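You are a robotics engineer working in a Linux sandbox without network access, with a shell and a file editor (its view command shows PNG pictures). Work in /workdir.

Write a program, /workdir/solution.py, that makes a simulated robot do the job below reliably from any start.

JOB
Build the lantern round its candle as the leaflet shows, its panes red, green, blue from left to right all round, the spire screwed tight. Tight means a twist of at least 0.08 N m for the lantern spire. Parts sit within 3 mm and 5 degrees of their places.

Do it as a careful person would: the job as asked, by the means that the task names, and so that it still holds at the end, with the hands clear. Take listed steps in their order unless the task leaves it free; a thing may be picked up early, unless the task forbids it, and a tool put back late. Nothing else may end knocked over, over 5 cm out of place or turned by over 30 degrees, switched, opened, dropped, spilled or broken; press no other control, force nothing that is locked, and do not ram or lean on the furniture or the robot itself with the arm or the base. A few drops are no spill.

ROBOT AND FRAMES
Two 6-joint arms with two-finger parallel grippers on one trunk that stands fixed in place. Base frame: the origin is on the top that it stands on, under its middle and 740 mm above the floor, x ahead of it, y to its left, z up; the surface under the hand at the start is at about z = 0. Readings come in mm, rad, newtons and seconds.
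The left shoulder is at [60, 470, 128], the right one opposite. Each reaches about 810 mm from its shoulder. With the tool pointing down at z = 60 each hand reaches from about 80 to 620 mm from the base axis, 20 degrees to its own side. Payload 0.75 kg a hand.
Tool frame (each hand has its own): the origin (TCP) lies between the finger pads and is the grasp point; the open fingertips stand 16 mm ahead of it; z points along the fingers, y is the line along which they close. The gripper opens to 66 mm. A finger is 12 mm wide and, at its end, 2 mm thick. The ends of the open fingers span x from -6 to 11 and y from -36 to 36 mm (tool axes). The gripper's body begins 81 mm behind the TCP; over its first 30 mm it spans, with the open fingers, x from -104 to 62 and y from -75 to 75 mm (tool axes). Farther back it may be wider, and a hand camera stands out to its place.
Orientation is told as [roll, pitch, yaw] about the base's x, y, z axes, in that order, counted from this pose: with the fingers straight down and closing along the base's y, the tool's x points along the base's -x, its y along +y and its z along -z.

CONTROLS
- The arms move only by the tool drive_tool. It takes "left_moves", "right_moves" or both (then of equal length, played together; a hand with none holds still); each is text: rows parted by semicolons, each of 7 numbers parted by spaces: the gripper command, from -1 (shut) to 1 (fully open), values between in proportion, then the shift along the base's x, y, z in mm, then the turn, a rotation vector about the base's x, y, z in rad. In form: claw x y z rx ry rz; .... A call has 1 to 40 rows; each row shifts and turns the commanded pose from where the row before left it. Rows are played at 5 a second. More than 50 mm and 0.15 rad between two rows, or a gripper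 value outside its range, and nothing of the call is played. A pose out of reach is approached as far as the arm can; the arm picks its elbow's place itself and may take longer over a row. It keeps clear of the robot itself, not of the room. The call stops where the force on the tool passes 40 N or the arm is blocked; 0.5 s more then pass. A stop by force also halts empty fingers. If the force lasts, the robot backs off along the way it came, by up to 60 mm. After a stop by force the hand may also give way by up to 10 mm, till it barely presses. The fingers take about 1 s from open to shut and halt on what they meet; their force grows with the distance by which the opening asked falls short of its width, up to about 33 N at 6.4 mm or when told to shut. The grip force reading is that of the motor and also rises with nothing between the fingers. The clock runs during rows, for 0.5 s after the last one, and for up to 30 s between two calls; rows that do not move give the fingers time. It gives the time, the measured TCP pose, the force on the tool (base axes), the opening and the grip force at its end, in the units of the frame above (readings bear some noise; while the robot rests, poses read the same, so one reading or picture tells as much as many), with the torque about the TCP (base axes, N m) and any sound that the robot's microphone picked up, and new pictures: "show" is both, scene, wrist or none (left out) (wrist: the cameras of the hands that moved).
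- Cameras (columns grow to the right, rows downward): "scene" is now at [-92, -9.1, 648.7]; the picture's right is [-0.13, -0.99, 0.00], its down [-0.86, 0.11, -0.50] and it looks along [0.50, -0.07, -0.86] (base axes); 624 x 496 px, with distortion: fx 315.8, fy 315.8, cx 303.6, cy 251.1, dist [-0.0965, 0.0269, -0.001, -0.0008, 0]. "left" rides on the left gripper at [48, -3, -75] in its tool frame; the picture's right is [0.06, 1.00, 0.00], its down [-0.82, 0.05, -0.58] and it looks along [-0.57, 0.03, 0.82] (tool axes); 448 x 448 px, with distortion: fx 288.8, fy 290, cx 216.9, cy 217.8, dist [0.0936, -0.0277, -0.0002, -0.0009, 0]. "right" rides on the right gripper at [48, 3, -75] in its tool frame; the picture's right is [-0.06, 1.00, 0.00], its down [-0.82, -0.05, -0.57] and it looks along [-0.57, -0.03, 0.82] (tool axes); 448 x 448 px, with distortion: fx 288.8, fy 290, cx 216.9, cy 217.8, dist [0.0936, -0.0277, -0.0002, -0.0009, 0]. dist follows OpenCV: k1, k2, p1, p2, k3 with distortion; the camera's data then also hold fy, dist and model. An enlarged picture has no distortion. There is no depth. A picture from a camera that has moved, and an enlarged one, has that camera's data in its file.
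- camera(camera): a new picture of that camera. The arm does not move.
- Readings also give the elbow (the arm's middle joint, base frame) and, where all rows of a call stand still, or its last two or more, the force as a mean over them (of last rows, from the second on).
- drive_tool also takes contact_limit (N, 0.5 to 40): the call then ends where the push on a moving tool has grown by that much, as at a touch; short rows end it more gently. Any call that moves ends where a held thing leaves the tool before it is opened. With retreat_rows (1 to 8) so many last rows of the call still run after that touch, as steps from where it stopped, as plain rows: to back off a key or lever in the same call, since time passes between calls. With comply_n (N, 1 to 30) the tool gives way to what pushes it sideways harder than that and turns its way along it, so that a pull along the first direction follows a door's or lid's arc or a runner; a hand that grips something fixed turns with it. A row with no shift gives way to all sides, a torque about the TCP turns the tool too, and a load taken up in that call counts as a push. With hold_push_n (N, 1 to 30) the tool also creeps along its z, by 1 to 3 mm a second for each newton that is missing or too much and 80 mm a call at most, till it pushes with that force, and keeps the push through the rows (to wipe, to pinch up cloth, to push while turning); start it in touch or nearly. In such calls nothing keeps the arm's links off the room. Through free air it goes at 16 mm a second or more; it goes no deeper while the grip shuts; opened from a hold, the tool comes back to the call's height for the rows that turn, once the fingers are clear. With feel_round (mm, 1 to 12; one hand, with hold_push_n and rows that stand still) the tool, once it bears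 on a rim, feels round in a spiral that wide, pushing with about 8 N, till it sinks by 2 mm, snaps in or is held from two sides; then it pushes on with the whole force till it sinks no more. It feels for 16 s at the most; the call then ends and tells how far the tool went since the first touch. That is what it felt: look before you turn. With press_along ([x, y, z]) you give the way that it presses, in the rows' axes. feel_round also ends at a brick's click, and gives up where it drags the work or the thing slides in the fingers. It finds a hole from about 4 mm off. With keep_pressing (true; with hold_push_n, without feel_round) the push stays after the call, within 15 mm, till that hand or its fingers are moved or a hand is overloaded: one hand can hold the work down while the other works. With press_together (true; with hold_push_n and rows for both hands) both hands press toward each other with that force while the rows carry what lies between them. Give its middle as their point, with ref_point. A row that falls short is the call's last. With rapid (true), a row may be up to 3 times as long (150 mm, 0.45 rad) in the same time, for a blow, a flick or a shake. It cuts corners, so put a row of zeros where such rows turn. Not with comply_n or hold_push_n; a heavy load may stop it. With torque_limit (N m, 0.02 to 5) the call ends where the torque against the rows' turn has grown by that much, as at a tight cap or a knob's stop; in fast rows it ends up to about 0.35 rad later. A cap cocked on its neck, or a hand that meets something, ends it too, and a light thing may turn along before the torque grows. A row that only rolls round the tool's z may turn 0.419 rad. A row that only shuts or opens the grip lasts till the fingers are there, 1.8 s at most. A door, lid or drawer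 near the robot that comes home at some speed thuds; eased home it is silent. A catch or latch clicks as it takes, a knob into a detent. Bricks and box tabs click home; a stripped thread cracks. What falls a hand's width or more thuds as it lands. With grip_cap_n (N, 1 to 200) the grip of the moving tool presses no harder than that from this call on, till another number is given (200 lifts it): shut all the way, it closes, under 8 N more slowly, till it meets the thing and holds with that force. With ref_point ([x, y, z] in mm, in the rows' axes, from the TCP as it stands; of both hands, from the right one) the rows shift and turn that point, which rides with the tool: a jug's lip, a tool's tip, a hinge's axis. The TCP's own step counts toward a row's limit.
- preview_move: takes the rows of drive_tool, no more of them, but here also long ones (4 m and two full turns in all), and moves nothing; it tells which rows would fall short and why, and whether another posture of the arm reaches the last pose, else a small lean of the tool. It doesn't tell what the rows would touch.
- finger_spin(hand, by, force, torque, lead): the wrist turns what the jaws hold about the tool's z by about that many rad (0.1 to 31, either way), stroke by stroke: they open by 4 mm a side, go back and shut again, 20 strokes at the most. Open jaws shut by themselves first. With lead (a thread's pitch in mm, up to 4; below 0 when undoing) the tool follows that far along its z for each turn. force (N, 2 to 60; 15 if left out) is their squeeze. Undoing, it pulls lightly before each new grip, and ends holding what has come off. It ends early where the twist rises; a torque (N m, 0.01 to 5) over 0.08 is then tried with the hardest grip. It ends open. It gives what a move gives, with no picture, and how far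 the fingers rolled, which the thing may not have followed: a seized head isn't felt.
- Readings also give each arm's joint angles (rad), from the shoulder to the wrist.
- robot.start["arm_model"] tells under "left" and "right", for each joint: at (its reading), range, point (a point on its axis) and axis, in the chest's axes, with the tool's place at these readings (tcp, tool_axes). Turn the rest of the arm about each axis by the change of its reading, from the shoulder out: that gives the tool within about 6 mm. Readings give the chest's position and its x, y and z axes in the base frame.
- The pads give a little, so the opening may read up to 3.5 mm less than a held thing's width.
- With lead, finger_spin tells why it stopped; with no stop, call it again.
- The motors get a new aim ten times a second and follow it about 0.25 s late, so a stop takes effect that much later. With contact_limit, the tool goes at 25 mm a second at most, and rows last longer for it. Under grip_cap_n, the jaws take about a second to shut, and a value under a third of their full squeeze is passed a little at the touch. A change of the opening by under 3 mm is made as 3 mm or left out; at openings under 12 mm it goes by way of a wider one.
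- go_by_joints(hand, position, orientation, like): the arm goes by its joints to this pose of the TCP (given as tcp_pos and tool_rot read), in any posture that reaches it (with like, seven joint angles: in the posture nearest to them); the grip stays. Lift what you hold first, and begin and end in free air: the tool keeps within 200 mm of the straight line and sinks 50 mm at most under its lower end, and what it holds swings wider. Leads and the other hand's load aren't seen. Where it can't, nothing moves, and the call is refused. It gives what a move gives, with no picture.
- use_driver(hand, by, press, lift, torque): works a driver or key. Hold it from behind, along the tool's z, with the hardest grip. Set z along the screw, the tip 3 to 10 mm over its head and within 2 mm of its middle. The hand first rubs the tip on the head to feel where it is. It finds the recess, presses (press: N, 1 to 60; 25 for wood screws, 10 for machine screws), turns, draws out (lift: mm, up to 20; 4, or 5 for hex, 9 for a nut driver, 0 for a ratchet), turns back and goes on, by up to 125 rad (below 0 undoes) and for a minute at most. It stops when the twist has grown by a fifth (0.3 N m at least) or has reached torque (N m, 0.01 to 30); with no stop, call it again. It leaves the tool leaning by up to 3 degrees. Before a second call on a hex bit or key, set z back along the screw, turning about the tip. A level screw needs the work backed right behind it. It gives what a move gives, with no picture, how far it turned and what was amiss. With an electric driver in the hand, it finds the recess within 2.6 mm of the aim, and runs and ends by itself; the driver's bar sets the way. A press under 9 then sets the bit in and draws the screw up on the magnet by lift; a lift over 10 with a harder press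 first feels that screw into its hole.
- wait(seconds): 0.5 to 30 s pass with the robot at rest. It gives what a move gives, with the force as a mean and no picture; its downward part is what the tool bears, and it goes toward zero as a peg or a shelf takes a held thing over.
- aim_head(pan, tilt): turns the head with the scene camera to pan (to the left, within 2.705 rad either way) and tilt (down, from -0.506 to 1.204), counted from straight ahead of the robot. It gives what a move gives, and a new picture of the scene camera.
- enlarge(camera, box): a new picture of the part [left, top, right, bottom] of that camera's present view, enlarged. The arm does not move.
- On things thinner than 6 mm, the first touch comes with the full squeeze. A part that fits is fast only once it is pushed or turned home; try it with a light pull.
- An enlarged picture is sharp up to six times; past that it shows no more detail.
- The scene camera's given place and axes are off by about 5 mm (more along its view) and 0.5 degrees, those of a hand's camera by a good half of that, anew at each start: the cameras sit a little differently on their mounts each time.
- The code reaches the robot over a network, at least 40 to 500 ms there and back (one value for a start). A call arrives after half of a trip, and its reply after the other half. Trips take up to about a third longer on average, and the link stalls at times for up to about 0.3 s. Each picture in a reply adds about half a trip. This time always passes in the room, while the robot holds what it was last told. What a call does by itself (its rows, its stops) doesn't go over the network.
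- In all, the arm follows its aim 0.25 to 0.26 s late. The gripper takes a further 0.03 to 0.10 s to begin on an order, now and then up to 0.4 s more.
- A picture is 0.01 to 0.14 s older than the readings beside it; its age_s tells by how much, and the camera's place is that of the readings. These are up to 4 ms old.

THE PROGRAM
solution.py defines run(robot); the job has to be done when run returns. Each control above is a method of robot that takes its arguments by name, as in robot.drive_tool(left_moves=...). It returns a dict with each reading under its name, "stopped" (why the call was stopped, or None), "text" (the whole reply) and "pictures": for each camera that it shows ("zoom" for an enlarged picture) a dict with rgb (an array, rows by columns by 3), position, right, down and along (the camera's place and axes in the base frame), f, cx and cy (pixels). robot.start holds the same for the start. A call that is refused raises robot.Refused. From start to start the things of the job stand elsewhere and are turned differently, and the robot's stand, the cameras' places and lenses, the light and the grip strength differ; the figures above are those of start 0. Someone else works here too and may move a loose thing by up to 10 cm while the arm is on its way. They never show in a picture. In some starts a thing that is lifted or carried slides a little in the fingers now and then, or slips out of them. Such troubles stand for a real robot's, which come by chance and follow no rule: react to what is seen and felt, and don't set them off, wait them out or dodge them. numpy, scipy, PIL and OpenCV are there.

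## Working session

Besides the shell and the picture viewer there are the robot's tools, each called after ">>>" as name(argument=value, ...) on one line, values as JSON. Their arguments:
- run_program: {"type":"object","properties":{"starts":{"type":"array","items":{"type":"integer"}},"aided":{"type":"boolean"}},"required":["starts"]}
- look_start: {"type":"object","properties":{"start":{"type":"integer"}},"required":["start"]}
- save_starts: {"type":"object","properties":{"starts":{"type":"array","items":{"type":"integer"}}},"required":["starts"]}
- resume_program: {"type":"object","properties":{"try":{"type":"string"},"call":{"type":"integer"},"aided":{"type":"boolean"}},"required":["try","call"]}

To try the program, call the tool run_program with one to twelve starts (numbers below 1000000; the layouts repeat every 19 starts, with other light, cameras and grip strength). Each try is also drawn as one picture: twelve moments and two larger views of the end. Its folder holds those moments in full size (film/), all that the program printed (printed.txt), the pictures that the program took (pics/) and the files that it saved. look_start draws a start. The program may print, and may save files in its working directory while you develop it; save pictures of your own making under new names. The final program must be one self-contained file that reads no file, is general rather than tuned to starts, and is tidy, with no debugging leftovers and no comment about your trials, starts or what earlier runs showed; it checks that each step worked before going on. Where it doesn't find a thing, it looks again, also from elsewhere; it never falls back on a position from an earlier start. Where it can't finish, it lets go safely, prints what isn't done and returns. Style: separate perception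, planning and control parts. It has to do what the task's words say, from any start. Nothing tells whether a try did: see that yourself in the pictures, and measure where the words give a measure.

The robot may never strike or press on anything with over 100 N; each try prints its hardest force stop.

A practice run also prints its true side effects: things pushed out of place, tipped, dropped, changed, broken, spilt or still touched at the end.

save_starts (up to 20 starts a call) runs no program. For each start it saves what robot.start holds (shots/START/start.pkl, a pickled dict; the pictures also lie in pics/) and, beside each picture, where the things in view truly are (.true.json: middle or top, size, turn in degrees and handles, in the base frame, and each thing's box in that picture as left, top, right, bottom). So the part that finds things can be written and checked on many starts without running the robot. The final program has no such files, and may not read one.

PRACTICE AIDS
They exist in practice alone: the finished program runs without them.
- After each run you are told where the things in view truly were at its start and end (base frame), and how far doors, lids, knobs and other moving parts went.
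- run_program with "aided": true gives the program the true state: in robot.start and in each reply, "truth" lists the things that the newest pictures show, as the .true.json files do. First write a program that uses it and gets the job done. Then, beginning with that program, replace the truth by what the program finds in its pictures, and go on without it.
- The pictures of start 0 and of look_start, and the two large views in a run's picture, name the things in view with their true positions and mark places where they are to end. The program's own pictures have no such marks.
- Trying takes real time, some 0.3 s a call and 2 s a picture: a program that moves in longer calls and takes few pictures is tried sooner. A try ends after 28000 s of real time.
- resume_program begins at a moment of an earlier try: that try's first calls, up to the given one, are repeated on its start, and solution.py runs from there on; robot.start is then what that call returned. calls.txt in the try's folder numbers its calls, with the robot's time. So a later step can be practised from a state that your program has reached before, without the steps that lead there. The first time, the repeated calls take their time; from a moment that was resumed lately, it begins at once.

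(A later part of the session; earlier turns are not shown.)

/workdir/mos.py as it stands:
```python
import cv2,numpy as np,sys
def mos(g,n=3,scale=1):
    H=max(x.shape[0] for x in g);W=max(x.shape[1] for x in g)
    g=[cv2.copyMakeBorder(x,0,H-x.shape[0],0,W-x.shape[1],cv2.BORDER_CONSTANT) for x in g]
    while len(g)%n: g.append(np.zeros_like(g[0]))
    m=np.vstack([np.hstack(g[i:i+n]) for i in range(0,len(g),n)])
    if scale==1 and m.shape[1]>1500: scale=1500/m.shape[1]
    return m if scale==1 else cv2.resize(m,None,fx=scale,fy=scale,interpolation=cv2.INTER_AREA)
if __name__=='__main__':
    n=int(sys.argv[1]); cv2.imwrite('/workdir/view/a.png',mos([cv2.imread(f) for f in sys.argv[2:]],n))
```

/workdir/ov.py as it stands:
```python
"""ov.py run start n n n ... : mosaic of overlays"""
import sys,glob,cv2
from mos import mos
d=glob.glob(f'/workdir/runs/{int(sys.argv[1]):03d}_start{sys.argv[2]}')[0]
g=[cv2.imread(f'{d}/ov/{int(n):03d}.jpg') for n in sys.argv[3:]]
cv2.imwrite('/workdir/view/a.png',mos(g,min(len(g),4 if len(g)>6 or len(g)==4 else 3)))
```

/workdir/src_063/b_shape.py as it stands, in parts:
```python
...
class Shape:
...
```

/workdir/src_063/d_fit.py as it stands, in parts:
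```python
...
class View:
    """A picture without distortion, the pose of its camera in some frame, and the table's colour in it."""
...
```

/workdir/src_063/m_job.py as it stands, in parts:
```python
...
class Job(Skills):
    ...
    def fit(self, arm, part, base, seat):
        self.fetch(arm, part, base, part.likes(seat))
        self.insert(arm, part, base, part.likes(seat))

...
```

>>> run_program(starts=[300,301,302,304,305])

```text
start 300: the program ran to its end; ended at 1017 s after 582 calls; force stops 0; side effects: none; picture: runs/064_start300/film.png
truly, at the start (base frame, mm): lantern foot middle [274.0, 0.0, 17.0], turned -162.0 degrees; candle stub middle [128.0, 60.0, 30.0], turned 133.0 degrees; lantern post middle [328.0, 274.0, 66.0], turned 4.0 degrees; lantern post middle [332.0, 215.0, 66.0], turned 4.0 degrees; lantern post middle [336.0, 155.0, 66.0], turned 4.0 degrees; lantern post middle [388.0, 279.0, 66.0], turned 4.0 degrees; lantern post middle [392.0, 219.0, 66.0], turned 4.0 degrees; lantern post middle [396.0, 159.0, 66.0], turned 4.0 degrees; red pane middle [176.0, -300.0, 57.0], turned -75.0 degrees; green pane middle [264.0, -362.0, 57.0], turned -75.0 degrees; blue pane middle [156.0, -220.0, 57.0], turned -75.0 degrees; red pane middle [223.0, -203.0, 57.0], turned -75.0 degrees; green pane middle [197.0, -379.0, 57.0], turned -75.0 degrees; blue pane middle [244.0, -282.0, 57.0], turned -75.0 degrees; lantern roof middle [425.0, -296.0, 40.0], turned -51.0 degrees; lantern spire middle [170.0, 273.0, 14.0], turned 18.0 degrees
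truly, at the end (base frame, mm): lantern foot middle [188.0, -25.0, 17.0], turned -163.0 degrees; lantern post middle [229.0, 18.0, 73.0], turned 47.0 degrees; lantern post middle [247.0, -39.0, 73.0], turned -133.0 degrees; lantern post middle [206.0, -82.0, 73.0], turned -73.0 degrees; lantern post middle [171.0, 32.0, 73.0], turned 106.0 degrees; lantern post middle [130.0, -12.0, 73.0], turned -72.0 degrees; lantern post middle [148.0, -69.0, 73.0], turned -133.0 degrees; green pane middle [177.0, -76.0, 80.0], turned -13.0 degrees; blue pane middle [226.0, -61.0, 80.0], turned -133.0 degrees; red pane middle [138.0, -41.0, 80.0], turned -72.0 degrees; blue pane middle [150.0, 10.0, 80.0], turned -133.0 degrees; lantern roof middle [188.0, -25.0, 160.0], turned -44.0 degrees; lantern spire middle [188.0, -25.0, 212.0], turned 61.0 degrees; pane block middle [209.0, -291.0, 14.0], turned -75.0 degrees; post block middle [362.0, 218.0, 13.0], turned -86.0 degrees
Trouble: dropped for test.
Trouble: dropped for test.
Trouble: dropped for test.
The lantern is built.

start 301: the program ran to its end; ended at 1280 s after 602 calls; force stops 0; side effects: none; picture: runs/064_start301/film.png
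truly, at the start (base frame, mm): lantern foot middle [325.0, 91.0, 17.0], turned -123.0 degrees; candle stub middle [164.0, 47.0, 30.0], turned 72.0 degrees; lantern post middle [324.0, 424.0, 66.0], turned 32.0 degrees; lantern post middle [356.0, 373.0, 66.0], turned 32.0 degrees; lantern post middle [388.0, 322.0, 66.0], turned 32.0 degrees; lantern post middle [375.0, 455.0, 66.0], turned 32.0 degrees; lantern post middle [407.0, 405.0, 66.0], turned 32.0 degrees; lantern post middle [438.0, 354.0, 66.0], turned 32.0 degrees; red pane middle [223.0, -267.0, 57.0], turned -61.0 degrees; green pane middle [324.0, -306.0, 57.0], turned -61.0 degrees; blue pane middle [184.0, -195.0, 57.0], turned -61.0 degrees; red pane middle [245.0, -162.0, 57.0], turned -61.0 degrees; green pane middle [263.0, -339.0, 57.0], turned -61.0 degrees; blue pane middle [285.0, -234.0, 57.0], turned -61.0 degrees; lantern roof middle [513.0, -175.0, 40.0], turned -62.0 degrees; lantern spire middle [123.0, 246.0, 14.0], turned 41.0 degrees
truly, at the end (base frame, mm): lantern foot middle [184.0, -23.0, 17.0], turned -112.0 degrees; lantern post middle [231.0, 13.0, 73.0], turned 37.0 degrees; lantern post middle [239.0, -46.0, 73.0], turned 97.0 degrees; lantern post middle [192.0, -82.0, 73.0], turned -82.0 degrees; lantern post middle [176.0, 36.0, 73.0], turned -23.0 degrees; lantern post middle [129.0, 0.0, 73.0], turned -83.0 degrees; lantern post middle [137.0, -60.0, 73.0], turned -143.0 degrees; green pane middle [164.0, -71.0, 80.0], turned -22.0 degrees; blue pane middle [215.0, -64.0, 80.0], turned 38.0 degrees; red pane middle [133.0, -29.0, 80.0], turned 97.0 degrees; blue pane middle [153.0, 18.0, 80.0], turned -143.0 degrees; lantern roof middle [183.0, -23.0, 160.0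], turned -54.0 degrees; lantern spire middle [183.0, -23.0, 212.0], turned -124.0 degrees; post block middle [381.0, 389.0, 13.0], turned -58.0 degrees; pane block middle [255.0, -250.0, 14.0], turned -61.0 degrees
Trouble: dropped for test.
Trouble: the post is not where it was.
Trouble: dropped for test.
Trouble: dropped for test.
The lantern is built.

start 302: the program ran to its end; ended at 892 s after 471 calls; force stops 0; side effects: none; picture: runs/064_start302/film.png
truly, at the start (base frame, mm): lantern foot middle [243.0, 145.0, 17.0], turned 19.0 degrees; candle stub middle [297.0, -16.0, 30.0], turned 4.0 degrees; lantern post middle [339.0, 490.0, 66.0], turned 11.0 degrees; lantern post middle [351.0, 431.0, 66.0], turned 11.0 degrees; lantern post middle [362.0, 372.0, 66.0], turned 11.0 degrees; lantern post middle [398.0, 502.0, 66.0], turned 11.0 degrees; lantern post middle [410.0, 443.0, 66.0], turned 11.0 degrees; lantern post middle [421.0, 384.0, 66.0], turned 11.0 degrees; red pane middle [198.0, -218.0, 57.0], turned -93.0 degrees; green pane middle [264.0, -303.0, 57.0], turned -93.0 degrees; blue pane middle [202.0, -136.0, 57.0], turned -93.0 degrees; red pane middle [272.0, -139.0, 57.0], turned -93.0 degrees; green pane middle [194.0, -300.0, 57.0], turned -93.0 degrees; blue pane middle [268.0, -221.0, 57.0], turned -93.0 degrees; lantern roof middle [415.0, -216.0, 40.0], turned -37.0 degrees; lantern spire middle [92.0, 263.0, 14.0], turned 3.0 degrees
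truly, at the end (base frame, mm): lantern foot middle [164.0, 22.0, 17.0], turned 59.0 degrees; lantern post middle [112.0, 54.0, 73.0], turned -91.0 degrees; lantern post middle [111.0, -6.0, 73.0], turned -151.0 degrees; lantern post middle [162.0, -38.0, 73.0], turned -92.0 degrees; lantern post middle [165.0, 82.0, 73.0], turned -151.0 degrees; lantern post middle [216.0, 51.0, 73.0], turned 28.0 degrees; lantern post middle [215.0, -9.0, 73.0], turned -31.0 degrees; blue pane middle [111.0, 23.0, 80.0], turned 89.0 degrees; lantern roof middle [163.0, 22.0, 160.0], turned -61.0 degrees; lantern spire middle [-14.0, 89.0, 21.0], turned 55.0 degrees; post block middle [380.0, 437.0, 13.0], turned -79.0 degrees; pane block middle [229.0, -220.0, 14.0], turned -93.0 degrees; leaflet middle [596.0, 334.0, 133.0], turned -85.0 degrees
Trouble: dropped for test.
Trouble: dropped for test.
Trouble: dropped for test.
Trouble: the left arm has no grasp for the spire.
Trouble: the left arm has no grasp for the spire.
Trouble: the left arm has no grasp for the spire.
Trouble: the left arm has no grasp for the spire.
Trouble: the left arm has no grasp for the spire.
Trouble: the left arm has no grasp for the spire.
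Trouble: the left arm has no grasp for the spire.
Trouble: the left arm has no grasp for the spire.
Trouble: the left arm has no grasp for the spire.
Not done: screw the spire tight; centre the roof

start 304: the program ran to its end; ended at 1015 s after 501 calls; force stops 0; side effects: none; picture: runs/064_start304/film.png
truly, at the start (base frame, mm): lantern foot middle [207.0, 67.0, 17.0], turned -107.0 degrees; candle stub middle [135.0, -138.0, 30.0], turned -128.0 degrees; lantern post middle [204.0, 327.0, 66.0], turned 15.0 degrees; lantern post middle [219.0, 269.0, 66.0], turned 15.0 degrees; lantern post middle [234.0, 211.0, 66.0], turned 15.0 degrees; lantern post middle [262.0, 343.0, 66.0], turned 15.0 degrees; lantern post middle [277.0, 285.0, 66.0], turned 15.0 degrees; lantern post middle [292.0, 227.0, 66.0], turned 15.0 degrees; red pane middle [219.0, -301.0, 57.0], turned -124.0 degrees; green pane middle [231.0, -408.0, 57.0], turned -124.0 degrees; blue pane middle [264.0, -233.0, 57.0], turned -124.0 degrees; red pane middle [322.0, -271.0, 57.0], turned -124.0 degrees; green pane middle [173.0, -369.0, 57.0], turned -124.0 degrees; blue pane middle [277.0, -340.0, 57.0], turned -124.0 degrees; lantern roof middle [499.0, -228.0, 40.0], turned 82.0 degrees; lantern spire middle [79.0, 208.0, 14.0], turned -166.0 degrees
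truly, at the end (base frame, mm): lantern foot middle [171.0, -13.0, 17.0], turned -116.0 degrees; lantern post middle [117.0, 13.0, 73.0], turned 34.0 degrees; lantern post middle [121.0, -47.0, 73.0], turned -26.0 degrees; lantern post middle [175.0, -73.0, 73.0], turned -86.0 degrees; lantern post middle [166.0, 47.0, 73.0], turned -26.0 degrees; lantern post middle [225.0, -40.0, 73.0], turned -147.0 degrees; blue pane middle [200.0, -56.0, 80.0], turned -146.0 degrees; red pane middle [119.0, -18.0, 80.0], turned -86.0 degrees; green pane middle [148.0, -60.0, 80.0], turned -26.0 degrees; blue pane middle [142.0, 30.0, 80.0], turned -145.0 degrees; lantern roof middle [171.0, -13.0, 160.0], turned 64.0 degrees; lantern spire middle [171.0, -13.0, 212.0], turned -60.0 degrees; pane block middle [245.0, -318.0, 14.0], turned -123.0 degrees; post block middle [248.0, 277.0, 13.0], turned -75.0 degrees; leaflet middle [505.0, 167.0, 133.0], turned -84.0 degrees
Trouble: dropped for test.
Trouble: dropped for test.
Trouble: dropped for test.
The lantern is built.

start 305: the program ran to its end; ended at 539 s after 275 calls; force stops 0; side effects: none; picture: runs/064_start305/film.png
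truly, at the start (base frame, mm): lantern foot middle [226.0, -33.0, 17.0], turned -172.0 degrees; candle stub middle [368.0, 191.0, 30.0], turned -87.0 degrees; lantern post middle [225.0, 326.0, 66.0], turned -5.0 degrees; lantern post middle [219.0, 266.0, 66.0], turned -5.0 degrees; lantern post middle [214.0, 207.0, 66.0], turned -5.0 degrees; lantern post middle [284.0, 321.0, 66.0], turned -5.0 degrees; lantern post middle [279.0, 261.0, 66.0], turned -5.0 degrees; lantern post middle [274.0, 201.0, 66.0], turned -5.0 degrees; red pane middle [179.0, -326.0, 57.0], turned -77.0 degrees; green pane middle [266.0, -390.0, 57.0], turned -77.0 degrees; blue pane middle [162.0, -246.0, 57.0], turned -77.0 degrees; red pane middle [230.0, -230.0, 57.0], turned -77.0 degrees; green pane middle [197.0, -406.0, 57.0], turned -77.0 degrees; blue pane middle [248.0, -310.0, 57.0], turned -77.0 degrees; lantern roof middle [469.0, -254.0, 40.0], turned -32.0 degrees; lantern spire middle [90.0, 40.0, 14.0], turned 2.0 degrees
truly, at the end (base frame, mm): lantern foot middle [198.0, -27.0, 17.0], turned -170.0 degrees; candle stub middle [198.0, -27.0, 46.0], turned -106.0 degrees; lantern post middle [262.0, 239.0, 34.0], turned 11.0 degrees; lantern post middle [152.0, -66.0, 73.0], turned -19.0 degrees; lantern post middle [209.0, -85.0, 73.0], turned -79.0 degrees; lantern post middle [284.0, 321.0, 66.0], turned -5.0 degrees; lantern post middle [244.0, 12.0, 73.0], turned -79.0 degrees; lantern post middle [255.0, -47.0, 73.0], turned -139.0 degrees; red pane middle [179.0, -326.0, 57.0], turned -77.0 degrees; green pane middle [266.0, -390.0, 57.0], turned -77.0 degrees; blue pane middle [162.0, -246.0, 57.0], turned -77.0 degrees; red pane middle [230.0, -230.0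, 57.0], turned -77.0 degrees; green pane middle [197.0, -406.0, 57.0], turned -77.0 degrees; blue pane middle [248.0, -310.0, 57.0], turned -77.0 degrees; lantern roof middle [469.0, -254.0, 40.0], turned -32.0 degrees; lantern spire middle [371.0, -66.0, 21.0], turned 85.0 degrees
Trouble: dropped for test.
Trouble: the post rack is not where it was.
Trouble: matmul: Input operand 0 does not have enough dimensions (has 0, gufunc core with signature (n?,k),(k,m?)->(n?,m?) requires 1).
Trouble: the post cannot be set in as it is held.
Trouble: the post cannot be set in as it is held.
Trouble: the post rack is not where it was.
Trouble: the left arm has no grasp for the post.
Trouble: the left arm has no grasp for the post.
Trouble: the left arm has no grasp for the post.
Trouble: the left arm has no grasp for the post.
Not done: set post 5 in its socket; set post 6 in its socket; slide in pane 1 (red); slide in pane 2 (green); slide in pane 3 (blue); slide in pane 4 (red); slide in pane 5 (green); slide in pane 6 (blue); put the roof on; screw the spire tight; centre the roof
```

```bash
cd /workdir; sed -n '/DROP post/,$p' runs/064_start305/log.txt | grep -v "search\|over \|  place" | cut -c1-260 | head -50; echo; sed -n '/DROP spire/,$p' runs/064_start302/log.txt | grep -v "search" | cut -c1-160 | head -12
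```

```text
 365.7 c191 DROP post [239.93 269.87 149.78]
 368.4 c193 TROUBLE dropped for test
 368.4 c193   from drop < new_align < enter < insert < fit < fit_post < <lambda>
 376.9 c198 [43] post rack sup 0.99 n 469 [ 1.15  0.52 -1.08 -0.01 -0.18  0.24]
 376.9 c199 [44] place post 0.03 0.28 sup 0.09 n 12 [  1.71  -0.56   0.     0.18  -0.08 -21.6 ]
 376.9 c199 [45] place post 0.00 0.88 sup 0.02 n 3 [  2.19  -5.02   0.     0.21  -0.01 -62.43]
 376.9 c199 [46] place post 0.12 0.94 sup 0.13 n 35 [ -2.76   0.26  -0.58   0.17   0.09 -44.7 ]
 376.9 c199 [47] place post 0.06 0.60 sup 0.16 n 16 [ -2.6    0.06  -0.06  -0.05   0.05 -48.74]
 376.9 c199 [48] place post 0.14 0.28 sup 0.23 n 55 [-1.34 -1.08 -0.01  0.19 -0.31 38.6 ]
 383.7 c202 [49] post rack sup 0.97 n 435 [-1.36  0.76 -0.19 -0.07  0.27 -0.17]
 383.7 c203 [50] place post 0.15 0.95 sup 0.15 n 41 [ -3.01  -0.17   0.08  -0.48   0.26 -55.77]
 383.7 c203 [51] place post 0.12 0.96 sup 0.14 n 33 [-1.96 -3.15  0.01 -0.35 -0.17  1.58]
 383.7 c203 [52] place post 0.00 0.93 sup 0.21 n 37 [-1.79 -5.68  0.16  0.04  0.16 37.32]
 383.7 c203 [53] place post 0.00 0.68 sup 0.12 n 32 [ -5.63  -0.34  -0.3   -1.15   0.09 -36.84]
 383.7 c203 [54] place post 0.27 0.75 sup 0.27 n 55 [-3.37 -2.43  0.39 -0.26 -0.13 -6.41]
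 390.1 c207 found post [373.2  295.64   8.6 ] 90.76 
 390.1 c207 == set post 5 in its socket
 408.8 c210 [56] post sup 0.79 n 245 [-11.13   2.06  -1.04   0.44   0.3    0.22]
 412.5 c211 at post [-0.04 -0.19  1.05  0.09 -0.    0.1 ] tilt 36.05
 413.9 c212 width 14.70
 425.4 c216 [57] held post sup 0.95 n 245 [ 0.11  2.09 -2.09  0.93  0.24  4.01]
 425.4 c217 [58] post rack sup 0.00 n 0 [0. 0. 0. 0. 0. 0.]
 425.4 c218 [59] post rack sup 0.00 n 0 [0. 0. 0. 0. 0. 0.]
 425.4 c218 TROUBLE the post rack is not where it was
 425.4 c218   from sight < observe < align < new_align < enter < insert < stand < fetch < fit < fit_post < <lambda>
 427.7 c219 TROUBLE matmul: Input operand 0 does not have enough dimensions (has 0, gufunc core with signature (n?,k),(k,m?)->(n?,m?) requires 1)
 427.7 c219 BUG job.py", line 83, in empty /     self.stand(part, arm) /     ~~~~~~~~~~^^^^^^^^^^^ /   File "/workdir/src/m_job.py", line 184, in stand /     free.sort(key=lambda place: receiver.distance(rack.pose @ place)) /     ~~~~~~~~~^^^^^^^^^^^^^^^^^^^^^
 435.0 c224 found post rack [258.8  265.84  13.  ] 0.00 
 435.0 c224 == set post 5 in its socket
 435.0 c224 TROUBLE the post cannot be set in as it is held
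 435.0 c224   from align < new_align < enter < insert < fit < fit_post < <lambda>
 441.3 c225 == set post 5 in its socket
 441.3 c225 TROUBLE the post cannot be set in as it is held
 441.3 c225   from align < new_align < enter < insert < fit < fit_post < <lambda>
 447.9 c229 [61] held post sup 0.95 n 245 [ 0.06  0.08  0.01  0.06 -0.03 -0.12]
 447.9 c230 [62] post rack sup 0.00 n 0 [0. 0. 0. 0. 0. 0.]
 447.9 c231 [63] post rack sup 0.00 n 0 [0. 0. 0. 0. 0. 0.]
 447.9 c231 TROUBLE the post rack is not where it was
 447.9 c231   from sight < observe < align < new_align < enter < insert < stand < empty < recover
 456.0 c235   down [ 1.6   1.82  7.52  0.38 -0.15  0.05] [-0.9 -1.6 21.4]
 465.1 c241 found post rack [258.87 265.86  13.  ] 0.00 
 474.2 c244 [65] post rack sup 0.97 n 430 [-7.29  1.02 -1.16 -0.1  -0.3   0.36]
 474.2 c245 [66] place post 0.00 0.35 sup 0.08 n 11 [ -1.27   6.75   0.     0.41  -0.49 -15.27]
 474.2 c245 [67] place post 0.09 0.86 sup 0.13 n 28 [ -1.03   4.02   0.67   0.17   0.   -27.12]
 474.2 c245 [68] place post 0.07 0.92 sup 0.12 n 25 [-1.72  3.82 -0.55  0.44 -0.07 -0.26]
 474.2 c245 [69] place post 0.00 0.33 sup 0.31 n 43 [ 0.42 -5.01 -0.18 -0.14  0.06 42.38]
 474.2 c245 [70] place post 0.14 0.27 sup 0.24 n 56 [-1.8  -1.14  1.41 -1.28  0.37 39.83]
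 481.4 c248 [71] post rack sup 0.96 n 433 [-1.6   0.86 -0.1   0.08  0.34 -0.15]
 481.4 c249 [72] place post 0.12 0.95 sup 0.15 n 31 [-2.74 -0.55 -0.17 -0.14  0.26 29.93]
 481.4 c249 [73] place post 0.20 0.96 sup 0.20 n 47 [ -1.81   0.98  -0.47  -0.11  -0.66 -46.67]

 812.8 c418 DROP spire [137.41  85.93 259.08]
 815.5 c420 TROUBLE dropped for test
 815.5 c420   from drop < new_align < enter < fit_spire
 824.4 c426 found spire [-10.92  91.63  21.  ] 0.00 
 824.4 c426 == screw the spire tight
 844.7 c429 [100] spire sup 0.85 n 217 [ 2.26 -4.91  0.21 -0.05  0.09 -0.  ]
 844.7 c429 TROUBLE the left arm has no grasp for the spire
 844.7 c429   from take < stand < fetch < fit_spire
 847.5 c431 == screw the spire tight
 850.2 c434 [101] spire sup 0.82 n 206 [-0.13  0.47 -0.1  -0.06 -0.01  0.  ]
 850.2 c434 TROUBLE the left arm has no grasp for the spire
 850.2 c434   from take < stand < fetch < fit_spire
```

```bash
cd /workdir; python ov.py 64 305 56 57 58 59; for s in 300 301 304; do sed -n '/DROP post/,/DROP roof/p' runs/064_start$s/log.txt | grep "found\|at post\|rack sup\|TROUBLE\|lay out" | cut -c1-130 | head -9; echo; done
```

```text
 357.5 c196 TROUBLE dropped for test
 363.9 c201 [44] post rack sup 0.99 n 242 [-0.18  0.61 -1.61 -0.07  0.03 -0.1 ]
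 370.4 c205 [51] post rack sup 0.98 n 208 [ 0.1   0.06  0.02 -0.01 -0.28 -0.05]
 377.7 c210 found post [204.2  238.59   8.01] 89.87 
 391.9 c213 lay out left 29 [array([230., 195.]), array([185., 180.]), array([140., 180.])]
 413.6 c220 at post [-0.05 -1.29 -0.02 -0.22 -0.19  0.29] tilt 0.29
 436.6 c233 at post [ 0.25  0.04  0.96  0.17  0.37 -0.17] tilt 35.54
 447.0 c239 [66] post rack sup 1.00 n 11 [-1.18  4.88 -0.   -0.    0.   -0.09]
 455.7 c246 [68] post rack sup 1.00 n 11 [-0.01 -1.19  0.   -0.   -0.   -0.09]

 238.8 c104 TROUBLE dropped for test
 246.5 c109 [24] post rack sup 0.97 n 1039 [ 0.01 -0.44 -2.1  -0.18  0.28  0.48]
 253.6 c113 [27] post rack sup 0.95 n 1036 [-0.25  1.19  0.44  0.21 -0.06  0.1 ]
 261.6 c118 found post [299.31 264.38   8.09] 89.76 
 284.4 c122 at post [ 0.03  1.45  0.57  0.13  0.02 -0.35] tilt 27.87
 295.5 c129 [34] post rack sup 0.81 n 396 [ 0.52 -0.36  1.18 -0.07 -0.28 -0.4 ]
 317.2 c139 TROUBLE the post is not where it was
 326.3 c144 [37] post rack sup 0.97 n 1097 [-0.46 -0.35 -2.    0.02  0.38  0.32]
 333.3 c148 [40] post rack sup 0.96 n 1066 [-0.08  0.07  0.51 -0.06 -0.16  0.03]

 348.2 c166 TROUBLE dropped for test
 355.2 c171 [40] post rack sup 0.96 n 460 [-0.2  -1.38 -1.72  0.22 -0.08 -0.98]
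 355.2 c172 found post [218.99 264.97  64.22] 0.17 post rack
 366.1 c176 at post [0.6  0.6  0.11 0.05 0.02 0.4 ] tilt 0.17
 398.4 c194 at post [ 0.62  0.58  0.1   0.19 -0.11  0.35] tilt 0.36
 433.1 c214 [56] pane rack sup 0.65 n 731 [ 2.55 -9.92  0.77 -0.19 -0.03 -0.71]
 469.1 c232 [61] pane rack sup 0.80 n 1051 [ 1.94  3.22  0.8   0.08 -0.82  0.15]
 506.4 c250 [66] pane rack sup 0.87 n 999 [-0.63 -0.15 -0.32 -0.01 -0.04 -0.03]
 544.1 c270 [71] pane rack sup 0.82 n 567 [-0.93 -0.61  0.16  0.34  0.98  0.09]
```

View /workdir/view/a.png

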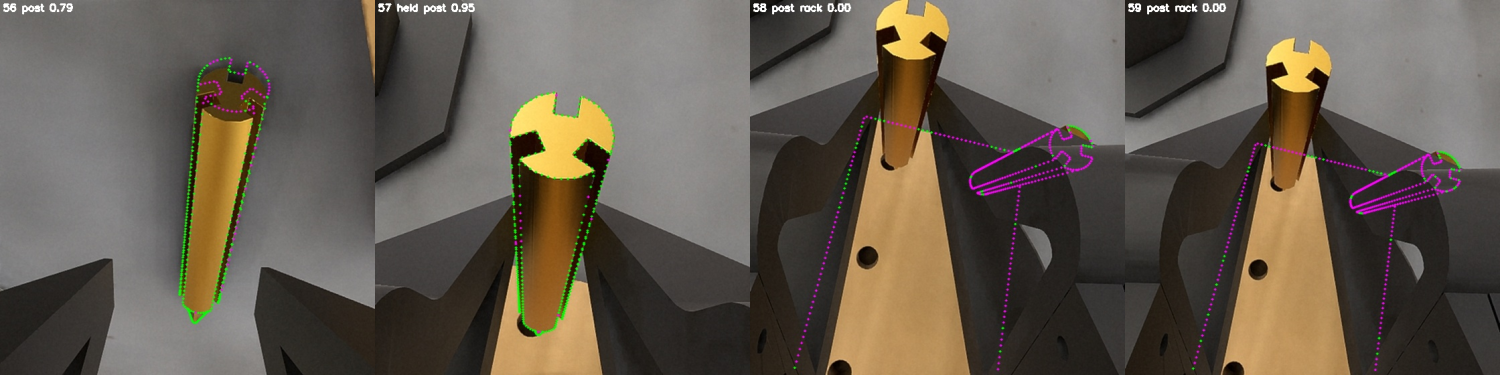

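```bash
cd /workdir; sed -n 1,137p src/b_shape.py | grep -n "def \|\"\"\"" ; grep -n "def post_rack_shape" -A14 src/c_parts.py; grep -n "RACK_PLACES" -A3 src/c_parts.py | head -12; grep -n "def stand_shape" -A16 src/c_parts.py; grep -n "def spire_shape" -A12 src/c_parts.py;  grep -n "    def line\|    def ring\|    def circle" -A12 src/b_shape.py | head -50
```

```text
8:    def __init__(self, spacing=2.0, turned=False):
16:    def _add(self, points, tangents, weights):
21:    def _fractions(self, length, spacing):
25:    def line(self, a, b, weight=1.0, spacing=None):
30:    def loop(self, corners, weight=1.0, spacing=None):
34:    def arc(self, centre, radius, start=0.0, end=2 * np.pi, weight=1.0, spacing=None):
38:    def hull(self, corners):
39:        """Adds the convex hull of the corners as a solid."""
45:    def box(self, low, high, weight=1.0, spacing=None):
53:    def cone(self, xy, z0, r0, z1, r1, weight=1.0, spacing=None):
54:        """Adds a round solid with an axis along z; its outline depends on the view."""
63:    def include(self, other, where, weight=1.0):
64:        """Adds another shape that stands upright at the given pose."""
72:    def corners(self):
76:    def bounds(self):
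80:    def skin(self):
81:        """Points spread over the surface of the solids."""
93:    def edges(self, eye):
94:        """Points, tangents and weights of all edges as seen from eye, hidden ones included."""
107:    def depth_of(self, points):
108:        """How deep the deepest of the points lies inside a solid; below zero if all are outside."""
111:    def hides(self, eye, points, margin):
112:        """Which points lie behind the solids, when these are grown by margin."""
131:def hexagon(radius, z):
135:def box_corners(low, high):
110:def post_rack_shape():
111-    shape = Shape(3.0)
112-    shape.box((-55, -85, 0), (55, 85, 26))
113-    return shape
114-
115-
116-def pane_rack_shape():
117-    shape = Shape(3.0)
118-    shape.box((-125.5, -60, 0), (125.5, 60, 10))
119-    for y in (-47, -32.9, 23, 37.1):
120-        shape.box((-118, y, 10), (118, y + 9.9, 28), weight=0.5)
121-    return shape
122-
123-
124-def leaflet_shape():
106:RACK_PLACES = {"post": [shift(x, y, 10) for x in (-30, 30) for y in (-60, 0, 60)],
107-               "pane": [shift(x, y, 10) for x in (-82, 0, 82) for y in (-35, 35)]}
108-
109-
133:def stand_shape():
134-    """The robot's fixed parts: the head's pole and the arms' bases."""
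135-    shape = Shape()
136-    for xy, radius, top in (((0, 0), 62, 45), ((0, 0), 45, 105), ((60, 470), 110, 20), ((60, -470), 110, 20),
137-                            ((60, 470), 75, 130), ((60, -470), 75, 130)):
138-        shape.cone(xy, 0, radius, top, radius, weight=0)
139-    ring = polar(24, np.arange(8) * np.pi / 4)
140-    shape.hull(np.vstack([ring + (-10, 0, 105), ring + (-180, 0, 584)]))
141-    return shape
142-
143-
144-PAD, FINGERTIP = np.array([2.5, 0.0, 8.0]), 16.0
145-FINGER_END = np.array([[-1.85, 0, FINGERTIP], [8.04, 0, FINGERTIP]])
146-
147-
148-def gripper_shape(width):
149-    """The fingers at this opening, in the tool's frame."""
25:    def line(self, a, b, weight=1.0, spacing=None):
26-        a, b = np.asarray(a, float), np.asarray(b, float)
27-        along = self._fractions(np.linalg.norm(b - a), spacing)
28-        self._add(a + along[:, None] * (b - a), unit(b - a), weight)
29-
30-    def loop(self, corners, weight=1.0, spacing=None):
31-        for a, b in zip(corners, np.roll(corners, -1, 0)):
32-            self.line(a, b, weight, spacing)
33-
34-    def arc(self, centre, radius, start=0.0, end=2 * np.pi, weight=1.0, spacing=None):
35-        angles = start + (end - start) * self._fractions(radius * (end - start), spacing)
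36-        self._add(np.asarray(centre) + polar(radius, angles), polar(1, angles + np.pi / 2), weight)
37-
```

```bash
cd /workdir; cat > t50.py <<'E'
"""hole radius of the post rack; refit of rack overlays with hole rims"""
from sim import *
import glob,dev
def load(p):
    e=pickle.load(open(p,'rb')); return View(dict(rgb=cv2.imdecode(e['rgb'],1),f=e['f'],cx=e['cx'],cy=e['cy']),e['camera']),e
for p in ('064_start305/ov/043','064_start305/ov/049','064_start300/ov/044'):
    v,e=load(f'runs/{p}.pkl'); out=[]
    for r in np.arange(3.6,6.1,0.2):
        sh=Shape(1.0); sh.box((-55,-85,0),(55,85,26),weight=0)
        for pl in RACK_PLACES['post']: sh.arc((*pl[:2,3],26),r)
        out.append((round(r,1),round(fit([v],sh,e['found'],NEAR_BY,1.0).support,2)))
    print(p,max(out,key=lambda o:o[1]),[o[1] for o in out])
E
python t50.py | sed 's/np.float64//g'
```

```text
064_start305/ov/043 ((6.0), (0.79)) [(0.33), (0.26), (0.37), (0.4), (0.31), (0.32), (0.22), (0.44), (0.46), (0.5), (0.54), (0.6), (0.79)]
064_start305/ov/049 ((6.0), (0.61)) [(0.39), (0.35), (0.37), (0.35), (0.35), (0.45), (0.36), (0.42), (0.48), (0.51), (0.47), (0.52), (0.61)]
064_start300/ov/044 ((6.0), (0.9)) [(0.4), (0.49), (0.51), (0.31), (0.43), (0.48), (0.42), (0.43), (0.44), (0.48), (0.52), (0.65), (0.9)]
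```

```bash
cd /workdir; sed -i 's/np.arange(3.6,6.1,0.2)/np.arange(5.6,8.1,0.2)/' t50.py; python t50.py | sed 's/np.float64//g; s/[()]//g'; grep -n "def post_shape" -A22 src/c_parts.py
```

```text
064_start305/ov/043 6.2, 0.88 [0.54, 0.6, 0.79, 0.88, 0.87, 0.86, 0.88, 0.61, 0.5, 0.46, 0.43, 0.38, 0.36]
064_start305/ov/049 6.2, 0.87 [0.47, 0.52, 0.61, 0.87, 0.85, 0.85, 0.67, 0.53, 0.45, 0.38, 0.34, 0.29, 0.32]
064_start300/ov/044 6.2, 1.0 [0.52, 0.65, 0.9, 1.0, 1.0, 1.0, 0.84, 0.59, 0.49, 0.4, 0.36, 0.33, 0.3]
37:def post_shape():
38-    """Origin under the peg; a groove faces along x."""
39-    shape = Shape(1.0)
40-    gap = np.arcsin(GROOVE_HALF_WIDTH / POST_RADIUS)
41-    lip, floor = POST_RADIUS * np.cos(gap), GROOVE_FLOOR
42-    for k in range(3):
43-        angle = k * 2 * SIXTH
44-        for z in (PEG_LENGTH, POST_LENGTH):
45-            shape.arc((0, 0, z), POST_RADIUS, angle + gap, angle + 2 * SIXTH - gap)
46-        groove = apply(turn(EZ, angle), [[x, y * GROOVE_HALF_WIDTH, POST_LENGTH]
47-                                         for x, y in ((lip, -1), (floor, -1), (floor, 1), (lip, 1))])
48-        for a, b in zip(groove, groove[1:]):
49-            shape.line(a, b)
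50-        for corner in groove[[0, 3]]:
51-            shape.line(corner, corner - (POST_LENGTH - PEG_LENGTH) * EZ, spacing=3)
52-    shape.cone((0, 0), PEG_LENGTH, POST_RADIUS, POST_LENGTH, POST_RADIUS, spacing=3)
53-    peg = [np.vstack([apply(turn(EZ, k * 2 * SIXTH), [[-corner, flat, z], [-corner, -flat, z]]) for k in range(3)])
54-           for z, corner, flat in ((0, 3.5, 0.1), (3, 5.95, 0.65), (PEG_LENGTH, 5.95, 0.65))]
55-    shape.loop(peg[1], spacing=0.7)
56-    shape.hull(np.vstack(peg))
57-    return shape
58-
59-
```

```bash
cd /workdir; sed -n '/ 481.4 c249/,$p' runs/064_start305/log.txt | grep -v "over \|  place\|\] place" | cut -c1-160 | head -24
```

```text
 488.4 c253 [77] search post [0.69 0.02 0.39 0.55 0.31 0.32] sup 0.60 n 0 
 488.4 c254 [78] search post [0.69 0.02 0.39 0.55 0.31 0.32] sup 0.07 n 0 
 488.4 c255 [79] search post [0.69 0.02 0.39 0.55 0.31 0.32] sup 0.74 n 0 
 488.4 c255 found post [289.28 320.02  85.18] 0.98 
 488.4 c255 == set post 5 in its socket
 512.9 c258 [80] post sup 0.56 n 112 [-5.66  6.61 -4.86  0.26 -1.35  4.02]
 512.9 c258 TROUBLE the left arm has no grasp for the post
 512.9 c258   from take < stand < fetch < fit < fit_post < <lambda>
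 515.5 c260 == set post 5 in its socket
 520.9 c263 [81] post sup 0.65 n 123 [ 0.44 -0.23 -6.64  0.22  0.21 -1.41]
 520.9 c263 TROUBLE the left arm has no grasp for the post
 520.9 c263   from take < stand < fetch < fit < fit_post < <lambda>
 523.2 c265 == set post 5 in its socket
 528.1 c268 [82] post sup 0.90 n 77 [-0.38  0.03 -7.31  0.66  1.1  -1.89]
 528.1 c268 TROUBLE the left arm has no grasp for the post
 528.1 c268   from take < stand < fetch < fit < fit_post < <lambda>
 530.7 c270 == set post 5 in its socket
 535.7 c273 [83] post sup 0.86 n 51 [ 0.32  0.16 -1.53  0.3   0.04 -0.18]
 535.7 c273 TROUBLE the left arm has no grasp for the post
 535.7 c273   from take < stand < fetch < fit < fit_post < <lambda>
```

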